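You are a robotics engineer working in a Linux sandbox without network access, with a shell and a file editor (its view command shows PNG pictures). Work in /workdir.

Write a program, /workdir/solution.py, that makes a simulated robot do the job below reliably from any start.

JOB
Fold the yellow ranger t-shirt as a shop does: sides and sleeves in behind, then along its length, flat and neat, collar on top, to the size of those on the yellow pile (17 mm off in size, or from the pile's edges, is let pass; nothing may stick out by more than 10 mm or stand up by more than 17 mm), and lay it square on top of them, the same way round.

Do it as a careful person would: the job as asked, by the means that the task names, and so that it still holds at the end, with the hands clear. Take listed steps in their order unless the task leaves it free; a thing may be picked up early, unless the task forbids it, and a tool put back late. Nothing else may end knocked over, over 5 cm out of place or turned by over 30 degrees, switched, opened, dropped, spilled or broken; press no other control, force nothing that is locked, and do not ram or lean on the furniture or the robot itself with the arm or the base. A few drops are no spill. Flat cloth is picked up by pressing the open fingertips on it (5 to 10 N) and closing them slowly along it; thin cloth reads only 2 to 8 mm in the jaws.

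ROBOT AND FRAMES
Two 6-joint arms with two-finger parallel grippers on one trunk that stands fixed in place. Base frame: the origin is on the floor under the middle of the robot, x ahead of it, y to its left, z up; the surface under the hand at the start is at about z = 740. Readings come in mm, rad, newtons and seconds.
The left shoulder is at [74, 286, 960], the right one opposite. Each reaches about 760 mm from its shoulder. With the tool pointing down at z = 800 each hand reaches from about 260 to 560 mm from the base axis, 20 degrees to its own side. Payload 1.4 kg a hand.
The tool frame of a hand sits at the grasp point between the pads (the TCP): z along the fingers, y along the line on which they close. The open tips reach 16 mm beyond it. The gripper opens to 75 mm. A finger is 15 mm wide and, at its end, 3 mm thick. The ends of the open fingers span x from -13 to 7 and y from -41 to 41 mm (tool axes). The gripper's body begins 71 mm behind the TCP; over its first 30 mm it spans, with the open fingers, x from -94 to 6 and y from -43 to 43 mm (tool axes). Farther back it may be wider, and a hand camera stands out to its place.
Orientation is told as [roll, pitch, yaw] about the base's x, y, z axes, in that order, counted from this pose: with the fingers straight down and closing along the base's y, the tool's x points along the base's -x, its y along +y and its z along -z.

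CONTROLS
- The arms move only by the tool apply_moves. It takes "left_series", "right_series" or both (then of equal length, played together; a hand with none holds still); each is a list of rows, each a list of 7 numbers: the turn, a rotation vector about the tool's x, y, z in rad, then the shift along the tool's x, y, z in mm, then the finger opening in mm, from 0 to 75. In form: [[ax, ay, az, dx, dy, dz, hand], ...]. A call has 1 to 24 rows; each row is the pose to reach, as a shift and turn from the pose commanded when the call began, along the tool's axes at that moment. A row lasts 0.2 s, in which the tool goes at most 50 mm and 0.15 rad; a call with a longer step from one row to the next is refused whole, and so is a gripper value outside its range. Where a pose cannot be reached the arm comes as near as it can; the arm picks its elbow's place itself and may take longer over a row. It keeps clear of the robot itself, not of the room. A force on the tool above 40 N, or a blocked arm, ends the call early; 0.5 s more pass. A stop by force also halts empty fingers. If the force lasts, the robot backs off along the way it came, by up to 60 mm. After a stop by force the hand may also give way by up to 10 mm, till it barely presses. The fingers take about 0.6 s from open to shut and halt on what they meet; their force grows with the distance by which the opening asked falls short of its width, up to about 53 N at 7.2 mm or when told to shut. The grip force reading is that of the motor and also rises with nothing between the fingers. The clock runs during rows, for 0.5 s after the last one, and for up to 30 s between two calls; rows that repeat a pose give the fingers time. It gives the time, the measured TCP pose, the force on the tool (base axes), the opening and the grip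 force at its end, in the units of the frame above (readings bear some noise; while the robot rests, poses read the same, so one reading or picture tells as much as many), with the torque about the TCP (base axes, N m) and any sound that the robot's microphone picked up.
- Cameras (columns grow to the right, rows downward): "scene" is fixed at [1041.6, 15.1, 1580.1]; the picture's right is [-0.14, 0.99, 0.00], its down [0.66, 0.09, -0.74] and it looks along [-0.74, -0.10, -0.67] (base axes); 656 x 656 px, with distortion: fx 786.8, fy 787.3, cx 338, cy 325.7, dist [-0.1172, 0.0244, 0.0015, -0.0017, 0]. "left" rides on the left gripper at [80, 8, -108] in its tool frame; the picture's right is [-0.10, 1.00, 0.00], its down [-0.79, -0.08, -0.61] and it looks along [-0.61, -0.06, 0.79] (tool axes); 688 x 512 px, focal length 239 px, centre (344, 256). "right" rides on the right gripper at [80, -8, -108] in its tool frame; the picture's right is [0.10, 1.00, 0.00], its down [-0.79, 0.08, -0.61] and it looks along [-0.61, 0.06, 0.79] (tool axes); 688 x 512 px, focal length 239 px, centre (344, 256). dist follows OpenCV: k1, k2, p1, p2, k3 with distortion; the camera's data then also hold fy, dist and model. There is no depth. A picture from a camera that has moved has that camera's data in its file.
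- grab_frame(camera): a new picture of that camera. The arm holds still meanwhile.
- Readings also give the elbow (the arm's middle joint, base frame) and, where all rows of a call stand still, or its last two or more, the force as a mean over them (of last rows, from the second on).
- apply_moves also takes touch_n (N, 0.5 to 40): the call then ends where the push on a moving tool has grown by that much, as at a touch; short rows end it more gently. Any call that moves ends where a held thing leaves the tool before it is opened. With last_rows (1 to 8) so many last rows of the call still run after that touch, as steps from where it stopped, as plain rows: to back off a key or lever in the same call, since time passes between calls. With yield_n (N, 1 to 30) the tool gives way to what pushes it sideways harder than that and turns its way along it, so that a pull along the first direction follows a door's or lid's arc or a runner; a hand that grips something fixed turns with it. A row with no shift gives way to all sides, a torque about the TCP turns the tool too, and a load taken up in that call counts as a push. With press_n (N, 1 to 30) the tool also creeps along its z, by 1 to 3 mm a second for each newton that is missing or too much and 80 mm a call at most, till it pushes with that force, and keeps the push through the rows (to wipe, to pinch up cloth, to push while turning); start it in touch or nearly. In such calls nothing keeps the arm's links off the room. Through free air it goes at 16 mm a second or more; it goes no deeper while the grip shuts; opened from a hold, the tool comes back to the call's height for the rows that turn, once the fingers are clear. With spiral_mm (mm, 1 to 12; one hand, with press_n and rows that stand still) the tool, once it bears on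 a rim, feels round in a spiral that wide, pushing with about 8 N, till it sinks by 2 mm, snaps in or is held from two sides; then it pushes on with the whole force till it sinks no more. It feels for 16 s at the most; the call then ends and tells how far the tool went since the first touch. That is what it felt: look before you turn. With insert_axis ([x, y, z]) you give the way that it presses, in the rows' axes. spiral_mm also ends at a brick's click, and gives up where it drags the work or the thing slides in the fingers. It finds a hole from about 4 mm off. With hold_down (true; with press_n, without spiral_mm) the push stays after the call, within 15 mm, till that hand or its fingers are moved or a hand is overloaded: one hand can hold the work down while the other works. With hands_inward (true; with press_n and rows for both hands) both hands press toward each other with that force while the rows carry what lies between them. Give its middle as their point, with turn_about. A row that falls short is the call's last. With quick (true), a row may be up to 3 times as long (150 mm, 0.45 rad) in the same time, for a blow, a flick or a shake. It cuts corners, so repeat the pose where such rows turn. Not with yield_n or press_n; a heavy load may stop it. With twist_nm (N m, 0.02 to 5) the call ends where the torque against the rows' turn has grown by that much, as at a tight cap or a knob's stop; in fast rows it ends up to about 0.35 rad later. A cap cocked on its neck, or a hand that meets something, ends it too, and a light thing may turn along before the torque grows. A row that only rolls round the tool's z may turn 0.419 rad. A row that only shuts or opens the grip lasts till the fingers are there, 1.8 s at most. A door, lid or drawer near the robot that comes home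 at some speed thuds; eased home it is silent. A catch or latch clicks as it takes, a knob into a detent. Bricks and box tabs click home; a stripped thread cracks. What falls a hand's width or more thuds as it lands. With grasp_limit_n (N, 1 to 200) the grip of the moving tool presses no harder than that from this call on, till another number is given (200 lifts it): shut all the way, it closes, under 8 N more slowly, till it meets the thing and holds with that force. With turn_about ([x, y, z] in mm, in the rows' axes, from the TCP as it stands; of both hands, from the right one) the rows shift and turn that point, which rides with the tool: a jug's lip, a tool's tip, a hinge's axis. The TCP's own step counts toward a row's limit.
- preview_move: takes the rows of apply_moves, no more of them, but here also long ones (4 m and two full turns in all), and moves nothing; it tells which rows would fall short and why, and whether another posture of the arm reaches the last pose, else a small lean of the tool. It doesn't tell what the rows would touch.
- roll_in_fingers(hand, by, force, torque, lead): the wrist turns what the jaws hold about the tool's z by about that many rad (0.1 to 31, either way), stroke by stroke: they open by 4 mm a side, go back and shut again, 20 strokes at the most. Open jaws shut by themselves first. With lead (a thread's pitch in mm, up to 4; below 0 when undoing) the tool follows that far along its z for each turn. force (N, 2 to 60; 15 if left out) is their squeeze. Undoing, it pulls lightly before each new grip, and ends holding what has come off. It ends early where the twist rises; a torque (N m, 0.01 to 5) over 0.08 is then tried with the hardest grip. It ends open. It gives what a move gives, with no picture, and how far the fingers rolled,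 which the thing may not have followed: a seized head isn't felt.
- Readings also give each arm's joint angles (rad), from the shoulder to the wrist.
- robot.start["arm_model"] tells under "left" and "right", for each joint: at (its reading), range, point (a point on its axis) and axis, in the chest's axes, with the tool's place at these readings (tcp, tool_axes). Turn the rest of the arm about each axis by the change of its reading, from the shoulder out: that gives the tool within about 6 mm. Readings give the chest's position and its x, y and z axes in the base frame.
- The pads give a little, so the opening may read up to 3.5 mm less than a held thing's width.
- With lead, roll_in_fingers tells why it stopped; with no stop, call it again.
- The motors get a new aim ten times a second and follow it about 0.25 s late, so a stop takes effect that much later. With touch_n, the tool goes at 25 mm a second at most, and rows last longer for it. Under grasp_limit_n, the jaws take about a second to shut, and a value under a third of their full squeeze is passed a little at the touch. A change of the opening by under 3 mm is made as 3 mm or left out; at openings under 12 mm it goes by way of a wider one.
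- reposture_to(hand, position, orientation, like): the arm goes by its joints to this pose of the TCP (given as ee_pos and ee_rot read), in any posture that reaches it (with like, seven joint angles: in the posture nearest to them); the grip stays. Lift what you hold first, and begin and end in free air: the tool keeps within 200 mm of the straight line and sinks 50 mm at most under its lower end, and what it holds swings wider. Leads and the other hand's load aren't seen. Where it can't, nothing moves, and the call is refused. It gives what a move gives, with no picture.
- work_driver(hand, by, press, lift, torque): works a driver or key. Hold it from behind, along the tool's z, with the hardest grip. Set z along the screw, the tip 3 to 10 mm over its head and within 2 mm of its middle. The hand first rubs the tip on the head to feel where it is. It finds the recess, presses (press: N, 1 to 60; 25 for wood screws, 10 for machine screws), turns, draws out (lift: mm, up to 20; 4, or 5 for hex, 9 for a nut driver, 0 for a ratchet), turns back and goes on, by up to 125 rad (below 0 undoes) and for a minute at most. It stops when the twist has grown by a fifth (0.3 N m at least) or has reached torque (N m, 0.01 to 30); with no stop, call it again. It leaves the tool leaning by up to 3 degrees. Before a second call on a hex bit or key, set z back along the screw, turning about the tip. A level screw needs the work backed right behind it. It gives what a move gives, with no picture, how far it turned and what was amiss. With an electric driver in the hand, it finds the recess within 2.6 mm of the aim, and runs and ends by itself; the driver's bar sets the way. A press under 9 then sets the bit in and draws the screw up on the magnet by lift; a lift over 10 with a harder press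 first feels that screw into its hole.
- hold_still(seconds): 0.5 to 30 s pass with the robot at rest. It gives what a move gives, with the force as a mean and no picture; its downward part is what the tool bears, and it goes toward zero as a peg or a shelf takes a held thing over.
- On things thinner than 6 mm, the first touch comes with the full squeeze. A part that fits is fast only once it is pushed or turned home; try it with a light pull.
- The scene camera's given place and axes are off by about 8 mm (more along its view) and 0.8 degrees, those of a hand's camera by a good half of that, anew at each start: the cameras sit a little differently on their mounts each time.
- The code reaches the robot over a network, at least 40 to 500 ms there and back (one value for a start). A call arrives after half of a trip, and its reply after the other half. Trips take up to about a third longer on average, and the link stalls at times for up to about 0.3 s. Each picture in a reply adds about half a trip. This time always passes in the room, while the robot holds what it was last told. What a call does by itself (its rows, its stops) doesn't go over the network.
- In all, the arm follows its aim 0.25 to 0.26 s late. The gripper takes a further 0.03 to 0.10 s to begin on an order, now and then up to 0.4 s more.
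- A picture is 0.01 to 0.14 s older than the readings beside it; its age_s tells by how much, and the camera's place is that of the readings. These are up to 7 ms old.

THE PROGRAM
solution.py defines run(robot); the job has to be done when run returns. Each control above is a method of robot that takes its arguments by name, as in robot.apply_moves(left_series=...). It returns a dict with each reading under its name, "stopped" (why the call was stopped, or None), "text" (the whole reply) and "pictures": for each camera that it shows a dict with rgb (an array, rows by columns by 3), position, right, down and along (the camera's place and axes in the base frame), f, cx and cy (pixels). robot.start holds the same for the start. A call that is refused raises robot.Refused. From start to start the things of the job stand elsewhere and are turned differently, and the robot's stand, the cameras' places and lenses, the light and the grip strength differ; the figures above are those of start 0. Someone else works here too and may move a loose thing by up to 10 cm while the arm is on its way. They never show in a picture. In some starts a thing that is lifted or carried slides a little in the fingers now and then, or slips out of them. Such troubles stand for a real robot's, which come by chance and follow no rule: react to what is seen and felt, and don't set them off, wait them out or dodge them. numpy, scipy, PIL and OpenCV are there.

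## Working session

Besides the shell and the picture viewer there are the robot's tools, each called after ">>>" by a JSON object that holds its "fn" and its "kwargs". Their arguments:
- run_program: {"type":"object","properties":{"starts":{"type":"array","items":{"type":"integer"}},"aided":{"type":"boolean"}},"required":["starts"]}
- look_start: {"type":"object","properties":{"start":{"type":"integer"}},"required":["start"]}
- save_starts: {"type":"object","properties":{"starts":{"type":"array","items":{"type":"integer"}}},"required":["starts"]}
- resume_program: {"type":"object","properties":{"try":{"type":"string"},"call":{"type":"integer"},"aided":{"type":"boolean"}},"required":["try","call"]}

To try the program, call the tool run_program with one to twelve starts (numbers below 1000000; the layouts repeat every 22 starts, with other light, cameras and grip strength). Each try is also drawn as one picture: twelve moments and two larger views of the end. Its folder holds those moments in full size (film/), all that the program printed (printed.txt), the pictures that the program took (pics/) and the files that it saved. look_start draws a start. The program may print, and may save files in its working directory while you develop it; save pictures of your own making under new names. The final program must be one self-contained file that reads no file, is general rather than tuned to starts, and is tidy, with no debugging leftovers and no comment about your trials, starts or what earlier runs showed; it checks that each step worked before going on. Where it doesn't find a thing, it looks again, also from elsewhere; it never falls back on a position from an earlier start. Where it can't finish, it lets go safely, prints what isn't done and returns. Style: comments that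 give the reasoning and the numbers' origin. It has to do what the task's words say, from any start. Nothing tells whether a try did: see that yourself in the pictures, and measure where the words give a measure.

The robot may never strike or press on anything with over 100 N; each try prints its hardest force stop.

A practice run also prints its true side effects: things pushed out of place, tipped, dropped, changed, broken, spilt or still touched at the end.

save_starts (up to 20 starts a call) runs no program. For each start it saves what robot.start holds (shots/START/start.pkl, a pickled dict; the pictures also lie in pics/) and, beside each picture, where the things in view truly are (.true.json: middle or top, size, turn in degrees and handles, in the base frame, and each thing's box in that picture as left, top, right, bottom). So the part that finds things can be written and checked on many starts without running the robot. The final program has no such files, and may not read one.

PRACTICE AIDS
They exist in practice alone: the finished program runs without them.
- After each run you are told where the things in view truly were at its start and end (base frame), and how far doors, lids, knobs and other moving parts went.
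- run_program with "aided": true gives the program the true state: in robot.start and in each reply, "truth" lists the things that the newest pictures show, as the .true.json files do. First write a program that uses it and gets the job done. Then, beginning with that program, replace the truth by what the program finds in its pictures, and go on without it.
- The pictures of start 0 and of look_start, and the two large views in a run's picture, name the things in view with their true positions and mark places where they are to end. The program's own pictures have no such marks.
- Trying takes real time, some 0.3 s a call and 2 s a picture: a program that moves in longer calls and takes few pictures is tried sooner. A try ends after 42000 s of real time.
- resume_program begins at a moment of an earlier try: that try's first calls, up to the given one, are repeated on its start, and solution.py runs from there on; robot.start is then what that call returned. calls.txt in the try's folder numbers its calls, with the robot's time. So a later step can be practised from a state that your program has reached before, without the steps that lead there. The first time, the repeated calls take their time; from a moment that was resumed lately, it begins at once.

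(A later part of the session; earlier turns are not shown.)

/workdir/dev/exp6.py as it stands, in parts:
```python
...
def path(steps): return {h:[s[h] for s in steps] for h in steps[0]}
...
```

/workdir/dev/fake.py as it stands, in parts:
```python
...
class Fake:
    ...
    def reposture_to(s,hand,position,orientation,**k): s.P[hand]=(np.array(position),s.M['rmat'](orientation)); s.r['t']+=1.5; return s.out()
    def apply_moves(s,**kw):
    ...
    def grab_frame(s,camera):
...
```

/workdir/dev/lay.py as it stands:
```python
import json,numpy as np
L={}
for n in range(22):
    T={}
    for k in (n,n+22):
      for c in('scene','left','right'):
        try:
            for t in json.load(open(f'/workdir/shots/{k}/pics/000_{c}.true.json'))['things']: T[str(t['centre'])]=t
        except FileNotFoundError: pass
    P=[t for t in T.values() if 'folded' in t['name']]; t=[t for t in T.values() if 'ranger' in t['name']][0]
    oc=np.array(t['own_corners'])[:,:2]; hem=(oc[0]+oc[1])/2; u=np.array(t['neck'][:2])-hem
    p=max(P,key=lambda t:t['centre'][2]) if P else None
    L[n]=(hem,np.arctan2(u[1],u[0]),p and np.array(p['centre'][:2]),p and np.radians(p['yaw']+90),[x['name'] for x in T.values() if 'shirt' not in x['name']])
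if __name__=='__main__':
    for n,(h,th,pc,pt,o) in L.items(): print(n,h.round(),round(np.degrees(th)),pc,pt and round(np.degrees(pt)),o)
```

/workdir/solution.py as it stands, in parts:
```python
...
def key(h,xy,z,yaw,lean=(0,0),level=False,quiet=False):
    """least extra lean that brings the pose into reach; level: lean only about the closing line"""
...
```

View /workdir/dev/m.png

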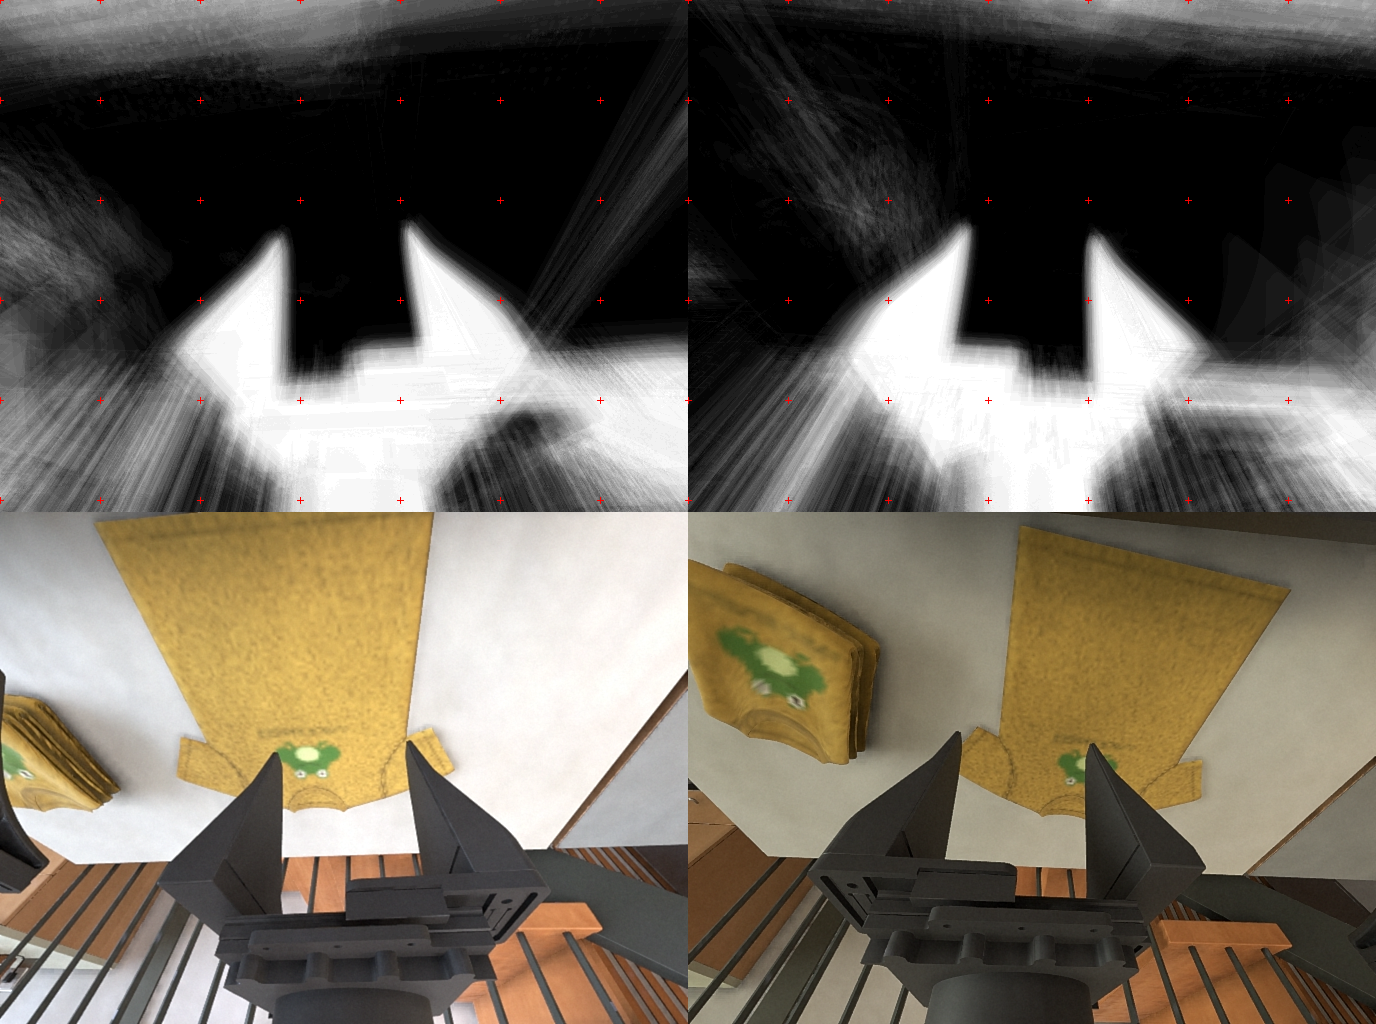

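```bash
mkdir -p /workdir/src && cd /workdir && cat > src/a_geom.py <<'E'
import re

import cv2
import numpy as np
from scipy import ndimage
from scipy.optimize import least_squares
from scipy.spatial import cKDTree
from scipy.spatial.transform import Rotation

# Lengths are mm and angles rad, in the base frame. A place on the shirt is
# (a, b): a from the hem toward the collar, b to the left of the middle line.

HANDS = ('left', 'right')
SIDE = {'left': 1, 'right': -1}
UP = np.array([0, 0, 1.0])
TABLE = 743.0       # height of the fingertips on one flat shirt on the table
PILE_TOP = 802.0    # three folded shirts of 21 mm on the table
FOLDED = np.array([229.0, 189.0])   # length and width of a shirt on the pile

# Half the outline of the spread shirt, from the middle of the hem round to the
# back of the neck, measured in the hand cameras' pictures.
HALF_SHIRT = np.array([(0, 0), (0, 166.4), (263, 166), (248, 204), (341, 260), (398, 161),
                       (436, 65), (447, 54), (440, 42), (434, 15), (434, 0)], float)
SHIRT = np.vstack([HALF_SHIRT[1:], (HALF_SHIRT[1:-1] * [1, -1])[::-1]])

rad = np.radians


class Failed(Exception):
    """A step did not work and cannot be made good."""


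# ------------------------------------------------------------------ geometry

def unit(angle):
    return np.array([np.cos(angle), np.sin(angle)])


def perp(u):
    return np.array([-u[1], u[0]])


def bearing(u):
    return np.arctan2(u[1], u[0])


def wrap(angle):
    return (angle + np.pi) % (2 * np.pi) - np.pi


def norm(x):
    return np.linalg.norm(x, axis=-1)


def turn(vector):
    """Rotation matrix of a rotation vector."""
    return cv2.Rodrigues(np.asarray(vector, float))[0]


def turn_vector(matrix):
    return Rotation.from_matrix(matrix).as_rotvec()


class Frame:
    """An origin and a direction in the table's plane."""

    def __init__(self, origin, angle):
        self.origin, self.angle = np.array(origin, float), float(angle)
        self.u = unit(angle)
        self.v = perp(self.u)

    def at(self, a, b):
        return self.origin + a * self.u + b * self.v

    def local(self, points):
        return (points - self.origin) @ np.array([self.u, self.v]).T

    def world(self, points):
        return self.origin + points @ np.array([self.u, self.v])

    def __repr__(self): return '(%.0f,%.0f %.1f)' % (*self.origin, np.degrees(self.angle))  #dev


# ---------------------------------------------------------------- kinematics
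# A "station" of a hand is [x, y, z, yaw, lean x, lean y]: the point between the
# fingertips, the hand's turn about the vertical, and the angle and direction in
# which the fingers point away from straight down. Stations interpolate linearly.
# The link lengths and joint ranges are those of robot.start["arm_model"].

STRAIGHT_DOWN = np.diag([-1.0, 1, -1])
TIPS = np.array([-1.0, 0, 16])          # between the fingertips, in tool axes
WRIST = np.array([-44.1, 0, -166.3])    # where the last two axes meet, in tool axes
BASE = {hand: np.array([60.0, 300 * SIDE[hand]]) for hand in HANDS}   # first axes
UPPER_ARM, FOREARM, WRIST_LINK, SHOULDER_OUT, SHOULDER_Z = 264.0, 252.2, 74.0, 20.0, 960.0


def pose_of(k):
    R = turn([k[5], -k[4], 0]) @ turn([0, 0, k[3]]) @ STRAIGHT_DOWN
    return k[:3] - R @ TIPS, R


def station_of(p, R, yaw_near=0.0):
    z = R[:, 2]
    across = max(norm(z[:2]), 1e-9)
    lean = z[:2] / across * np.arctan2(across, -z[2])
    yaw = bearing((turn([lean[1], -lean[0], 0]).T @ R @ STRAIGHT_DOWN)[:, 0])
    return np.r_[p + R @ TIPS, yaw_near + wrap(yaw - yaw_near), lean]


def moved(k, xy=(0, 0), z=0.0):
    return k + np.r_[xy, z, 0, 0, 0]


def posture(hand, p, R):
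    """Elbow-up solution: the arm's stretch, its joint angles, their axes and points on these."""
    wrist, z = p + R @ WRIST, R[:, 2]
    azimuth = bearing(wrist[:2] - BASE[hand])
    out, across = np.r_[unit(azimuth), 0], np.r_[perp(unit(azimuth)), 0]
    link = z - (z @ across) * across
    link /= norm(link)
    shoulder = np.r_[BASE[hand], SHOULDER_Z] + SHOULDER_OUT * out
    pitch_point = wrist - WRIST_LINK * link
    span = pitch_point - shoulder
    stretch = norm(span)
    at_shoulder = np.arccos(np.clip((UPPER_ARM**2 + stretch**2 - FOREARM**2) / (2 * UPPER_ARM * stretch), -1, 1))
    at_elbow = np.arccos(np.clip((UPPER_ARM**2 + FOREARM**2 - stretch**2) / (2 * UPPER_ARM * FOREARM), -1, 1))
    q2 = np.arctan2(span @ out, span[2]) - at_shoulder
    q3 = np.pi - at_elbow + 0.24        # the forearm is cranked by 0.24 rad
    q4 = np.arctan2(link @ out, link[2]) % (2 * np.pi) - q2 - q3
    swing = np.cross(across, link)
    q6 = np.arctan2(np.cross(swing, R[:, 0]) @ z, swing @ R[:, 0])
    elbow = shoulder + UPPER_ARM * (np.sin(q2) * out + np.cos(q2) * UP)
    return (stretch, np.array([azimuth, q2, q3, q4, np.arcsin(z @ across), q6]),
            np.array([UP, across, across, across, swing, z]),
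            np.array([shoulder - SHOULDER_OUT * out, shoulder, elbow, pitch_point, wrist, wrist]))


def slack(hand, k):
    """How far a station is inside the arm's limits, about in rad; negative if outside."""
    stretch, q, _, _ = posture(hand, *pose_of(k))
    return min((500 - stretch) / 200, q[1] + 1.4, 2.95 - q[2], 1.46 - abs(q[3]), 1.95 - abs(q[5]))


def station(hand, xy, z, yaw, lean=(0, 0), level=False):
    """The station with the least extra outward lean that brings it into reach.

    With level, the hand leans only about its closing line, so that both tips
    stay at one height, as a pinch needs."""
    k = np.r_[xy, z, yaw, lean].astype(float)
    out = (k[:2] - BASE[hand]) / norm(k[:2] - BASE[hand])
    if level:
        out = unit(yaw) * np.sign(unit(yaw) @ out)
    tried = []
    for extra in np.arange(0, 0.8 if level else 1.1, 0.03):
        leaning = k + np.r_[0, 0, 0, 0, extra * out]
        tried.append((slack(hand, leaning), leaning))
        if tried[-1][0] >= 0:
            break
    return max(tried, key=lambda t: t[0])[1]


def displaced(p, R, axes, points, offsets):
    """The tool's pose when the joints stand off their readings by small offsets."""
    spin = axes * offsets[:, None]
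    return p + np.cross(spin, p - points).sum(0), turn(spin.sum(0)) @ R


E
cat > src/b_vision.py <<'E'
# -------------------------------------------------------------------- vision

def colour_masks(rgb):
    """The smoothed picture, and where it shows cloth and bare table.

    Yellow cloth and its green print lack blue, which tells them from the grey
    table in any light; orange wood lacks green as well."""
    image = cv2.GaussianBlur(rgb.astype(np.float32), (0, 0), 0.8) + 2
    r, g, b = np.moveaxis(image, 2, 0)
    cloth = (b < 0.62 * g) & (g > 0.66 * r) & (g > 30)
    cloth = cv2.morphologyEx(cloth.astype(np.uint8), cv2.MORPH_OPEN, np.ones((3, 3), np.uint8)) > 0
    bare = (b > 0.7 * g) & (g > 0.75 * np.median(g[cloth] if cloth.any() else g))
    return image, cloth, bare


def cloth_edges(image, cloth):
    """Sub-pixel points where cloth borders on bare table, and their outward normals."""
    contours, _ = cv2.findContours(cloth.astype(np.uint8), cv2.RETR_EXTERNAL, cv2.CHAIN_APPROX_NONE)
    steps = np.arange(-4, 4.1, 0.5)
    points, normals = [np.zeros((0, 2))], [np.zeros((0, 2))]
    for contour in contours:
        if cv2.contourArea(contour) < 300:
            continue
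        line = ndimage.gaussian_filter1d(contour[:, 0].astype(float), 2, axis=0, mode='wrap')
        along = np.roll(line, -2, 0) - np.roll(line, 2, 0)
        out = along[:, ::-1] * [-1, 1] / (norm(along)[:, None] + 1e-9)
        probe = line[:, None] + steps[:, None] * out[:, None]
        g, b = (ndimage.map_coordinates(image[..., c], [probe[..., 1], probe[..., 0]], order=1, mode='nearest')
                for c in (1, 2))
        yellow = g - b
        inner, outer = yellow[:, :3].mean(1), yellow[:, -3:].mean(1)
        # Outside must lie table, not the picture's border or a dark finger.
        good = (((probe > 1) & (probe < np.array(cloth.shape[::-1]) - 2)).all((1, 2))
                & (g[:, -1] > 0.62 * g[:, 0]) & (b[:, -1] > 0.66 * g[:, -1]) & (inner - outer > 12))
        share = np.clip((yellow - outer[:, None]) / (inner - outer + 1e-6)[:, None], 0, 1)
        points.append((line + (share.sum(1) * 0.5 - 4.25)[:, None] * out)[good])
        normals.append(out[good])
    return np.vstack(points), np.vstack(normals)


class View:
    """One picture of a hand camera, with what is needed to lay it onto a level plane."""

    def __init__(self, hand, picture):
        self.hand = hand
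        self.focal, self.centre = picture['f'], np.array([picture['cx'], picture['cy']])
        place, axes = camera_pose(picture)
        R = axes @ hand.mount[1].T
        self.tool = (place - R @ hand.mount[0], R)
        self.joints = posture(hand.name, *self.tool)[2:]
        self.image, self.cloth, self.bare = colour_masks(picture['rgb'])
        self.edge, self.outward = cloth_edges(self.image, self.cloth)

    def camera(self, error=None):
        """Place, axes and focal length of the camera, put right by the hand's errors."""
        e = self.hand.error if error is None else error
        p, R = displaced(*self.tool, *self.joints, e[:6])
        return (p + R @ (self.hand.mount[0] + e[6:9]), R @ self.hand.mount[1] @ turn(e[9:12]),
                self.focal * (1 + e[12]))

    def on_plane(self, pixels, z, error=None):
        place, axes, focal = self.camera(error)
        rays = np.c_[(pixels - self.centre) / focal, np.ones(len(pixels))] @ axes.T
        return place[:2] + rays[:, :2] * ((z - place[2]) / np.minimum(rays[:, 2], -1e-3))[:, None]

    def pixels(self, xy, z):
        place, axes, focal = self.camera()
        q = (np.concatenate([xy, np.full_like(xy[..., :1], z)], -1) - place) @ axes
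        return q[..., :2] / np.maximum(q[..., 2:], 1) * focal + self.centre

    def sample(self, layer, xy, z):
        at = self.pixels(xy, z).astype(np.float32)
        return cv2.remap(layer.astype(np.float32), at[..., 0], at[..., 1], cv2.INTER_LINEAR)

    def outline(self, z):
        """The cloth's edge on the plane z: points, outward normals and a pixel's size in mm."""
        points = self.on_plane(self.edge, z)
        along = self.on_plane(self.edge + self.outward[:, ::-1] * [-1, 1], z) - points
        out = self.on_plane(self.edge + self.outward, z) - points
        normals = along[:, ::-1] * [-1, 1] / (norm(along)[:, None] + 1e-9)
        size = (normals * out).sum(1)
        return points, normals * np.sign(size)[:, None], np.abs(size)

    def fingertips(self):
        """Pixels of the two wide-open fingertips, or None."""
        light = self.image[..., :2].max(2)
        tips = []
        for x, y in np.round(self.tip_pixels(np.zeros(13))).astype(int):
            patch = light[y - 22:y + 40, x - 25:x + 26]
            dark, bright = np.percentile(patch, [8, 70])
            labels, count = ndimage.label(patch < dark + 0.35 * (bright - dark))
            if bright < 1.4 * dark or not labels[-1].any():
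                return None
            rows, columns = np.nonzero(labels == np.bincount(labels[-1][labels[-1] > 0]).argmax())
            if rows.min() == 0:
                return None
            tips.append([x - 25 + columns[rows <= rows.min() + 2].mean(), y - 22 + rows.min()])
        return np.array(tips)

    def tip_pixels(self, error):
        q = (OPEN_TIPS - self.hand.mount[0] - error[6:9]) @ (self.hand.mount[1] @ turn(error[9:12]))
        return q[:, :2] / q[:, 2:] * self.focal * (1 + error[12]) + self.centre


# The corners of the open fingertips that stand highest in the picture, in tool axes.
OPEN_TIPS = np.array([[1.0, -39, 16], [1.0, 39, 16]])

# Spread of a hand's errors: six joint offsets, the camera's shift and turn on its
# mount, and its focal length. They follow the tolerances that the maker states.
ERROR_SPREAD = np.r_[rad([0.6, 1.0, 1.2, 2.0, 2.0, 2.0]), [3.0] * 3, rad([0.35] * 3), 0.008]


def camera_pose(picture):
    u, _, vt = np.linalg.svd(np.array([picture['right'], picture['down'], picture['along']]).T)
    return np.array(picture['position'], float), u @ vt


class Template:
    """An outline, clockwise seen from above, as dense points with outward normals."""

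    def __init__(self, corners):
        points, normals = [], []
        for a, b in zip(corners, np.roll(corners, -1, 0)):
            count = max(1, int(norm(b - a)))
            points.append(a + ((np.arange(count) + 0.5) / count)[:, None] * (b - a))
            normals.append(np.tile(perp(b - a) / norm(b - a), (count, 1)))
        self.corners, self.points, self.normals = corners, np.vstack(points), np.vstack(normals)
        # Normals count in the match, so that an edge is not taken for the one that faces it.
        self.tree = cKDTree(np.c_[self.points, 15 * self.normals])

    def match(self, frame, points, normals):
        """For edge points: the distance to the outline, and its nearest points and normals."""
        distance, index = self.tree.query(np.c_[frame.local(points), 15 * frame.local(normals + frame.origin)])
        return distance, self.points[index], self.normals[index]

    def fit(self, frame, points, normals, reach=(60, 40, 25, 15, 12, 12)):
        """Pull the frame onto the edge points; also gives the share of the outline that is seen there."""
        for limit in reach:
            distance, near, facing = self.match(frame, points, normals)
            use = distance < limit
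            if use.sum() < 30:
                return frame, 0.0
            q, n = frame.local(points[use]), facing[use]
            gap = ((q - near[use]) * n).sum(1)
            weight = 1 / np.sqrt(1 + (4 * gap / limit)**2)
            lever = (q[:, 0] * n[:, 1] - q[:, 1] * n[:, 0]) / 200
            A = np.c_[n, lever] * weight[:, None]
            da, db, swing = np.linalg.solve(A.T @ A + 0.3 * np.eye(3), A.T @ (gap * weight))
            frame = Frame(frame.at(da, db), frame.angle + swing / 200)
        return frame, float(np.mean(cKDTree(frame.local(points)).query(self.points)[0] < 8))

    def search(self, views, z, ignore=()):
        """The frame in which the outline best covers cloth and is ringed by table; and a score, 1 at best."""
        cell, corner, size = 8.0, np.array([-200.0, -1100]), 93
        grid = corner + cell * np.stack(np.mgrid[:170, :250], -1)
        evidence = np.zeros(grid.shape[:2], np.float32)
        for view in views:
            evidence += view.sample(view.cloth.astype(int) - view.bare, grid, z)
        evidence = np.clip(evidence, -1, 1)
        for polygon in ignore:
            cv2.fillPoly(evidence, [np.round((polygon - corner) / cell)[:, ::-1].astype(np.int32)], 0)
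        middle, best = self.points.mean(0), (-1, None)
        for angle in rad(np.arange(-180, 180, 6)):
            inside = np.zeros((size, size), np.float32)
            polygon = Frame((size // 2, size // 2), angle).world((self.corners - middle) / cell)
            cv2.fillPoly(inside, [np.round(polygon[:, ::-1]).astype(np.int32)], 1)
            kernel = 2 * inside - cv2.dilate(inside, np.ones((9, 9), np.uint8))
            score = cv2.filter2D(evidence, -1, kernel, borderType=cv2.BORDER_CONSTANT) / np.abs(kernel).sum()
            i = np.unravel_index(score.argmax(), score.shape)
            if score[i] > best[0]:
                best = (score[i], Frame(Frame(grid[i], angle).at(*-middle), angle))
        return best[1], float(best[0])


def calibrate(views, shirt):
    """Fit the shirt's frame and both hands' errors to all pictures of the spread shirt.

    The readings are off by degrees, which is centimetres on the table. The shirt is
    a flat target of known outline, and the fingertips show how each camera is mounted."""
    hands = list({view.hand.name: view.hand for view in views}.values())
    tips = [view.fingertips() for view in views]
    for limit in (70, 35, 18, 12):
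        matches = []
        for view in views:
            points, normals, size = (x[::3] for x in view.outline(TABLE))
            distance, near, facing = SPREAD.match(shirt, points, normals)
            use = (distance < limit) & (size < 8)
            matches.append((view.edge[::3][use], near[use], facing[use], size[use]))

        def unpack(x):
            return Frame(x[:2], x[2] / 200), {h.name: e * ERROR_SPREAD for h, e in zip(hands, x[3:].reshape(-1, 13))}

        def residuals(x):
            frame, errors = unpack(x)
            parts = []
            for view, tip, (pixels, near, facing, size) in zip(views, tips, matches):
                error = errors[view.hand.name]
                gap = ((frame.local(view.on_plane(pixels, TABLE, error)) - near) * facing).sum(1) / (size + 0.7)
                # Neighbouring edge points share their errors, hence the small weight.
                parts.append(0.4 * gap / (1 + (8 * gap / limit)**2)**0.25)
                if tip is not None:
                    parts.append(np.tanh((view.tip_pixels(error) - tip).ravel() / 15) * 7)
            return np.concatenate(parts + [x[3:]])

        x = np.r_[shirt.origin, shirt.angle * 200, np.concatenate([h.error / ERROR_SPREAD for h in hands])]
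        shirt, errors = unpack(least_squares(residuals, x, max_nfev=6).x)
        for hand in hands:
            hand.recalibrate(errors[hand.name])
    return shirt


SPREAD = Template(SHIRT)
ON_PILE = Template(np.array([(-1, 1), (1, 1), (1, -1), (-1, -1)]) * FOLDED / 2)


E
cat > /tmp/t.py <<'E'
import pickle,json,time
exec(open('/workdir/src/a_geom.py').read()+open('/workdir/src/b_vision.py').read())
np.set_printoptions(precision=1,suppress=True,linewidth=170)
import sys; sys.path.insert(0,'/workdir/dev')
from lay import L
class H:
    def __init__(s,name,st):
        s.name=name; p=np.array(st[name+'_ee_pos']); R=Rotation.from_euler('xyz',st[name+'_ee_rot']).as_matrix()@STRAIGHT_DOWN
        c,A=camera_pose(st['pictures'][name]); s.mount=(R.T@(c-p),R.T@A); s.error=np.zeros(13)
    def recalibrate(s,e): s.error=e
D={h:[] for h in HANDS}
for n in range(40):
    st=pickle.load(open(f'/workdir/shots/{n}/start.pkl','rb')); t0=time.process_time()
    V=[View(H(h,st),st['pictures'][h]) for h in HANDS]
    for v in V:
        t=v.fingertips()
        if t is not None: D[v.hand.name].append((t-v.tip_pixels(np.zeros(13))).ravel())
    f,sc=SPREAD.search(V,TABLE); f2=calibrate(V,f); hem,th,pc,pth,_=L[n%22]
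    pf,ps=ON_PILE.search(V,785,[f2.world((SHIRT-[220,0])*1.1+[220,0])])
    print(n,st['pictures']['left']['f'],V[0].hand.mount[0],'%.2f'%sc,f.at(220,0)-hem-220*unit(th),f2.at(220,0)-hem-220*unit(th),round(np.degrees(f2.angle-th),1),'pile %.2f'%ps,pf.origin-(pc if pc is not None else 0),'t%.1f'%(time.process_time()-t0))
for h in D: print(h,len(D[h]),np.mean(D[h],0),np.std(D[h],0))
E
python3 /tmp/t.py
```

```text
0 239.0 [  80.5    8.  -108.8] 0.70 [26.1  1.5] [ 1.7 -1.8] -2.8 pile 0.67 [-26.  24.] t0.8
1 239.0 [  79.5    8.1 -108.5] 0.81 [-13.5 -14.1] [8.7 3.6] 1.4 pile 0.62 [29. 19.] t0.8
2 239.0 [  80.3    8.  -108.3] 0.77 [ 4.9 10. ] [-7.1  0.6] 0.5 pile 0.72 [-3. 20.] t0.8
3 239.0 [  79.4    7.6 -108.7] 0.75 [ -0.2 -17.3] [-1.5  1.8] -1.4 pile 0.71 [-26.   7.] t0.8
4 239.0 [  79.2    7.6 -108.8] 0.84 [ 3.9 -8.3] [ 0.1 -1.1] -0.2 pile 0.62 [-10.   0.] t0.8
5 239.0 [  79.3    7.6 -108.5] 0.92 [-1.6 -3.4] [3.8 0.5] -0.3 pile 0.45 [21. 16.] t0.8
6 239.0 [  79.8    7.1 -108.8] 0.79 [-13.6  10.7] [ 5.3 -3. ] -3.2 pile 0.70 [-20.  22.] t0.8
7 239.0 [  79.2    7.2 -107.6] 0.76 [-14.3 -21.8] [13.2  4.3] 1.4 pile 0.70 [20. 16.] t0.8
8 239.0 [  80.1    7.5 -108.8] 0.86 [4.7 9.6] [-1.2 -1.7] -0.1 pile 0.67 [ 0. 10.] t0.8
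9 239.0 [  80.2    8.1 -108.6] 0.77 [-8.4 -1.3] [ 6.4 12. ] 2.8 pile 0.75 [ 512. -476.] t0.8
10 239.0 [  80.2    8.4 -108.4] 0.72 [ 13.5 -30.2] [-5.6 -2.8] -0.7 pile 0.83 [-16.   5.] t0.8
11 239.0 [  80.3    7.3 -108.7] 0.79 [-23.4  -7.1] [14.2 -1.4] 0.1 pile 0.71 [8. 5.] t0.8
12 239.0 [  79.7    8.  -108.6] 0.76 [-12.3   5.1] [13.3  0.1] -0.4 pile 0.65 [-1. 19.] t0.8
13 239.0 [  79.9    8.1 -108.2] 0.77 [ 0.5 -7.4] [2.7 3.4] 1.7 pile 0.75 [ 6. 13.] t0.8
14 239.0 [  79.5    7.9 -108.4] 0.85 [-0.5 -0.4] [6.7 1.9] 1.1 pile 0.79 [ 8. 10.] t0.7
15 239.0 [  79.7    8.5 -108.5] 0.91 [15.1 12.4] [-4.6  4.8] 0.2 pile 0.76 [-5. 14.] t0.8
16 239.0 [  80.3    8.6 -108.3] 0.74 [1.5 5.7] [ 3.5 -7.8] -2.3 pile 0.67 [-25.   7.] t0.8
17 239.0 [  80.3    7.9 -108.6] 0.85 [  3.9 -12. ] [5.8 1.2] -0.3 pile 0.66 [-4. 20.] t0.7
18 239.0 [  80.     8.2 -108.7] 0.79 [-9.3 -8.1] [10.5  3.1] 1.1 pile 0.73 [17.  6.] t0.8
19 239.0 [  76.     7.9 -103.5] 0.66 [-11.9  14.7] [-2.7 12. ] 3.4 pile 0.73 [12. 23.] t0.9
20 239.0 [  79.5    7.3 -108.5] 0.73 [28.6 -4.5] [-4.  -5.6] -1.9 pile 0.68 [-30.   4.] t0.8
21 239.0 [  79.9    7.9 -108.4] 0.83 [18.7 26.1] [-12.7  -1.5] -0.1 pile 0.77 [-18.  19.] t0.8
22 239.0 [  79.8    7.4 -108.5] 0.74 [26.1  9.5] [1.2 0.5] -2.5 pile 0.69 [-26.  24.] t0.8
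23 239.0 [  79.8    8.3 -108.7] 0.83 [-13.5  -6.1] [6.9 3.2] 1.0 pile 0.75 [13. 11.] t0.8
24 239.0 [  80.3    8.2 -108.6] 0.77 [4.9 9.8] [-7.7  0.5] 0.7 pile 0.84 [-11.   4.] t0.8
25 239.0 [  79.8    7.6 -108.4] 0.72 [-0.2 -9.3] [-4.9  2.8] -1.0 pile 0.68 [-26.   7.] t0.9
26 239.0 [  79.3    8.1 -108.6] 0.85 [ 3.9 -0.3] [-2.5 -0.4] -0.3 pile 0.64 [-10.   0.] t0.9
27 239.0 [  79.9    7.4 -108.6] 0.86 [-1.6 -3.4] [3.6 1.3] -0.4 pile 0.43 [21. 24.] t0.8
28 239.0 [  80.5    7.6 -108.5] 0.78 [ 2.4 26.7] [ 8.1 -3.2] -3.5 pile 0.78 [-28.  14.] t0.8
29 239.0 [  79.4    7.8 -108.5] 0.70 [  1.8 -22. ] [10.   8.3] 2.7 pile 0.73 [28.  8.] t0.8
30 239.0 [  80.     8.2 -108.4] 0.88 [4.7 9.6] [-0.1 -0.2] 0.3 pile 0.54 [ 0. 18.] t0.8
31 239.0 [  79.5    7.4 -108.6] 0.79 [-0.4  6.4] [6.1 8.7] 3.0 pile 0.79 [ 512. -476.] t0.8
32 239.0 [  80.3    8.1 -108.4] 0.78 [  5.5 -22.2] [-7.9 -4. ] -0.4 pile 0.75 [-16.   5.] t0.8
33 239.0 [  79.5    8.3 -108.8] 0.75 [-23.4   0.9] [11.8 -1.4] 0.6 pile 0.75 [ 8. -3.] t0.8
34 239.0 [  80.8    7.3 -108.2] 0.75 [-4.3  5.1] [11.6 -0.9] -0.8 pile 0.77 [-9.  3.] t0.8
35 239.0 [  79.9    7.1 -108.4] 0.80 [-7.5  8.6] [-2.9 -2.4] -0.2 pile 0.79 [-10.  13.] t0.8
36 239.0 [  79.9    8.3 -108.6] 0.82 [-0.5 -0.4] [9.8 4.5] 1.5 pile 0.82 [ 8. 10.] t0.8
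37 239.0 [  80.1    8.  -108.6] 0.85 [15.1  4.4] [-3.5  3.1] -0.1 pile 0.75 [-13.  14.] t0.8
38 239.0 [  80.4    8.3 -108.5] 0.74 [-6.5 -2.3] [ 0.5 -6.9] -1.8 pile 0.68 [-25.   7.] t0.8
39 239.0 [  79.4    8.2 -108.4] 0.85 [  3.9 -12. ] [3.7 0.1] -0.2 pile 0.59 [-4. 20.] t0.8
left 40 [-3.7 -4.8  0.9 -5.3] [6.4 5.  4.8 5.2]
right 39 [-3.5 -6.6  1.2 -5.5] [6.4 4.3 5.3 3.8]
```

```bash
cd /workdir && sed -i 's/OPEN_TIPS = np.array(\[\[1.0, -39, 16\], \[1.0, 39, 16\]\])/OPEN_TIPS = np.array([[5.5, -39.5, 16], [5.5, 39.5, 16]])/' src/b_vision.py && cat > src/c_rig.py <<'E'
# -------------------------------------------------------------------- motion

class Hand:
    """One arm: its latest readings, its errors, and the station it was last sent to."""

    def __init__(self, name, start):
        self.name, self.side, self.error = name, SIDE[name], np.zeros(13)
        self.read(start)
        p, R = self.reading
        place, axes = camera_pose(start['pictures'][name])
        self.mount = (R.T @ (place - p), R.T @ axes)
        self.key, self.opening = station_of(p, R), 75.0

    def read(self, reply):
        self.reading = (np.array(reply[self.name + '_ee_pos'], float),
                        Rotation.from_euler('xyz', reply[self.name + '_ee_rot']).as_matrix() @ STRAIGHT_DOWN)
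        self.gap = reply[self.name + '_finger_gap']

    def true_pose(self, p, R):
        return displaced(p, R, *posture(self.name, p, R)[2:], self.error[:6])

    def command(self, k):
        """The pose to ask for, so that the hand truly gets to the station."""
        p, R = pose_of(k)
        return displaced(p, R, *posture(self.name, p, R)[2:], -self.error[:6])

    def recalibrate(self, error):
        asked = self.command(self.key)
        self.error = error
        self.key = station_of(*self.true_pose(*asked), self.key[3])

    def where(self):
        return station_of(*self.true_pose(*self.reading), self.key[3])

    def station(self, *args, **kwargs):
        return station(self.name, *args, **kwargs)


class Rig:
    """Both arms, moved from station to station."""

    def __init__(self, robot):
        self.robot = robot
        self.left, self.right = self.hands = [Hand(name, robot.start) for name in HANDS]
        self.reply = robot.start  #dev

    def other(self, hand):
        return self.left if hand is self.right else self.right

    def take_in(self, reply):
        for hand in self.hands:
            hand.read(reply)
        self.reply = reply  #dev
        return reply

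    def jump(self, hand, k):
        """Go by the joints through free air, or straight if the robot finds no such way."""
        p, R = hand.command(k)
        try:
            self.take_in(self.robot.reposture_to(
                hand=hand.name, position=p.tolist(),
                orientation=Rotation.from_matrix(R @ STRAIGHT_DOWN).as_euler('xyz').tolist()))
            hand.key = k.copy()
            D.note(self, [hand])  #dev
        except self.robot.Refused:
            D.say('REFUSED jump', hand.name, k.round(2), slack(hand.name, k))  #dev
            self.go({hand: [k]})

    def play(self, rows, **options):
        """Run rows of (station, opening) for each hand; False if the robot stopped them."""
        count = len(next(iter(rows.values())))
        for first in range(0, count, 24):
            series = {}
            for hand, path in rows.items():
                p0, R0 = hand.command(hand.key)
                poses = [(*hand.command(k), opening) for k, opening in path[first:first + 24]]
                series[hand.name + '_series'] = [
                    [*turn_vector(R0.T @ R).tolist(), *(R0.T @ (p - p0)).tolist(), float(opening)]
                    for p, R, opening in poses]
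                if min(slack(hand.name, k) for k, _ in path[first:first + 24]) < -0.04: D.say('PATH slack', hand.name, round(min(slack(hand.name, k) for k, _ in path), 2))  #dev
            reply = self.take_in(self.robot.apply_moves(**series, **options))
            row = re.search(r'row (\d+)', reply['stopped'] or '')
            last = min(count, first + (int(row.group(1)) if row else 24)) - 1
            for hand, path in rows.items():
                hand.key, hand.opening = path[last][0].copy(), path[last][1]
            D.note(self, rows)  #dev
            for hand in rows:
                short = hand.name + ' hand out of reach' in reply['text']
                if reply['stopped'] or (short and norm((hand.where() - hand.key)[:3]) > 15):
                    hand.key = hand.where()
            if reply['stopped']:
                # Cloth that settles in the jaws is also reported as lost, so the
                # move goes on, and the caller checks the grip afterwards.
                if 'left the tool' not in reply['stopped'] or options:
                    return False
                return self.go({hand: [k for k, _ in path[last:]] for hand, path in rows.items()},
                               opening={hand: path[-1][1] for hand, path in rows.items()})
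        return True

    def go(self, ways, speed=150, opening=None, dwell=0):
        """Move through each hand's list of stations, all hands in step."""
        ways = {hand: np.array([hand.key, *way]) for hand, way in ways.items()}
        need = 1e-3
        for way in ways.values():
            poses = [pose_of(k) for k in way]
            # A row lasts 0.2 s and may go 50 mm and 0.15 rad; a margin is kept.
            need = np.maximum(need, [max(norm(q - p) / min(0.2 * speed, 42), norm(turn_vector(R.T @ S)) / 0.125)
                                     for (p, R), (q, S) in zip(poses, poses[1:])])
        marks = np.r_[0, np.cumsum(need)]
        times = np.r_[np.linspace(0, marks[-1], int(np.ceil(marks[-1])) + 1)[1:], [marks[-1]] * dwell]
        rows = {}
        for hand, way in ways.items():
            width = hand.opening if opening is None else opening[hand] if isinstance(opening, dict) else opening
            rows[hand] = [(np.array([np.interp(t, marks, x) for x in way.T]), width) for t in times]
        return self.play(rows)

    def park(self, hand):
        """High up and to its own side, out of the other hand's way and view."""
        k = hand.station((300, 430 * hand.side), 1010, rad(-30 * hand.side))
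        if norm((hand.key - k)[:3]) > 40:
            self.jump(hand, k)

    def view(self, hand):
        reply = self.robot.grab_frame(camera=hand.name)
        D.keep(self, hand, reply)  #dev
        return View(hand, reply['pictures'][hand.name])

    def look(self, hand, xy, yaw, distance=440, z=TABLE):
        """A picture of a place from as nearly straight above as the arm reaches."""
        self.park(self.other(hand))
        # The middle of the part of the picture that the fingers leave free.
        sight = np.array([-np.sin(rad(11)), 0, np.cos(rad(11))])
        out = (xy - BASE[hand.name]) / norm(xy - BASE[hand.name])
        tried = []
        for tilt in sorted(np.arange(-0.4, 1.0, 0.04), key=abs):
            k = np.r_[0, 0, 0, yaw, tilt * out - rad(11) * unit(yaw)]
            p, R = pose_of(k)
            k[:3] = np.r_[xy, z] - distance * R @ sight - R @ hand.mount[0] - p
            tried.append((slack(hand.name, k), k))
            if tried[-1][0] >= 0:
                break
        self.jump(hand, max(tried, key=lambda t: t[0])[1])
        return self.view(hand)


E
cat > src/dev.py <<'E'
import os, pickle, time, sys, traceback
class Dev:
    def __init__(s):
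        s.log=open('log.txt','w'); s.t0=time.time(); s.pics=[]; s.t=0; s.truth=None; s.pile=None
        m=re.search(r'start(\d+)',os.getcwd()); s.start=int(m.group(1)) if m else -1
    def say(s,*a): print('%5.1f w%4d'%(s.t,time.time()-s.t0),*a,file=s.log,flush=True)
    def who(s):
        n=[]; f=sys._getframe(2)
        while f and len(n)<2:
            if f.f_code.co_name not in('play','go','view','note','keep','<listcomp>','look'): n.append(f.f_code.co_name)
            f=f.f_back
        return '/'.join(n[::-1])
    def note(s,rig,hs):
        r=rig.reply; s.t=r['t']; f=lambda a:','.join('%d'%x for x in np.round(a))
        s.say(s.who(),'|',' | '.join('%s %s e %s F %s g %.1f'%(h.name[0],f(h.where()[:3]),f((h.where()-h.key)[:3]),f(r[h.name+'_wrist_force']),h.gap) for h in hs),(r['stopped'] or '')[:70],[l[:110] for l in r['text'].split('\n') if 'short' in l or 'sound' in l] or '')
    def keep(s,rig,hand,r,name=None,cam=None):
        cam=cam or hand.name; p=dict(r['pictures'][cam]); name=name or s.who().split('/')[-1]
        p['raw']={k:v for k,v in p.items() if k!='rgb'}; p['error']=hand.error.copy(); p['mount']=hand.mount; p['truth']=r.get('truth'); p['key']=hand.key.copy()
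        if cam!='scene':
            v=View.__new__(View); v.hand=hand; v.focal=p['f']; c,A=camera_pose(p); R=A@hand.mount[1].T; v.tool=(c-R@hand.mount[0],R); v.joints=posture(hand.name,*v.tool)[2:]
            c,A,f=v.camera(); p.update(position=c,right=A[:,0],down=A[:,1],along=A[:,2],f=f)
        s.pics.append((name,cam,p)); pickle.dump(s.pics,open('pics.pkl','wb'))
        for t in r.get('truth') or []:
            if 'ranger' in t['name']: s.truth=t
            if 'folded' in t['name'] and t['centre'][2]>785: s.pile=t
    def shot(s,rig,name,*cams):
        for c in cams: s.keep(rig,rig.left if c=='left' else rig.right,rig.robot.grab_frame(camera=c),name,c)
        s.tell(name)
    def tell(s,name):
        t=s.truth; f=lambda a:str(np.array(a).astype(int).tolist()).replace(' ','')
        if t: s.say('TRUE',name,'top',t['top_z'],'c',f(t['centre']),'own',f(t['own_corners']),'neck',f(t['neck']),'cor',f(np.array(t['corners'])[:,:2]),'pile',s.pile and (f(s.pile['centre']),s.pile['yaw']+90))
    def pick(s,*a): return a[s.V%len(a)]
D=Dev()
E
cat > src/look_test.py <<'E'
def run(robot):
    try: main(robot)
    except Exception as e: D.say(traceback.format_exc()); print('EXC',str(e)[:80])
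def main(robot):
    rig=Rig(robot)
    views=[View(h,robot.start['pictures'][h.name]) for h in rig.hands]
    for h in rig.hands: D.keep(rig,h,robot.start,'start')
    shirt,sc=SPREAD.search(views,TABLE); shirt=calibrate(views,shirt)
    pile,ps=ON_PILE.search(views,785,[shirt.world((SHIRT-[220,0])*1.1+[220,0])])
    for h in rig.hands:
        s=h.side
        for a,b,yaw,d in ((200,0,-75*s,440),(200,0,45*s,440),(60,120*s,10*s,270),(320,150*s,-60*s,270)):
            rig.look(h,shirt.at(a,b),rad(yaw),d)
        for a,b,yaw,lean in ((40,140*s,shirt.angle,(0,0)),(330,200*s,shirt.angle+rad(-80*s),(0,0)),(60,130*s,-s*np.pi/2,(0,-s*.58))):
            xy=shirt.at(a,b); xy[0]=max(xy[0],270); rig.jump(h,h.station(xy,TABLE+(90 if lean[1] else 50),yaw,lean)); D.shot(rig,'hover',h.name)
    for yaw,d in ((0,350),(-50,350),(50,420)): D.shot(rig,'x'); rig.look(rig.right,pile.origin,rad(yaw),d,800)
E
cat > build.sh <<'E'
# build.sh main.py : development build
cd /workdir; cat src/a_geom.py src/b_vision.py src/c_rig.py src/dev.py "$@" > solution.py
E
bash build.sh src/look_test.py && sed -i 's/M\[.rmat.\](\([^)]*\))/(M["Rotation"].from_euler("xyz",\1).as_matrix()@M["STRAIGHT_DOWN"])/g' /dev/null; python3 -c "
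import ast;ast.parse(open('/workdir/solution.py').read())"
```

```text
sed: couldn't edit /dev/null: not a regular file
```

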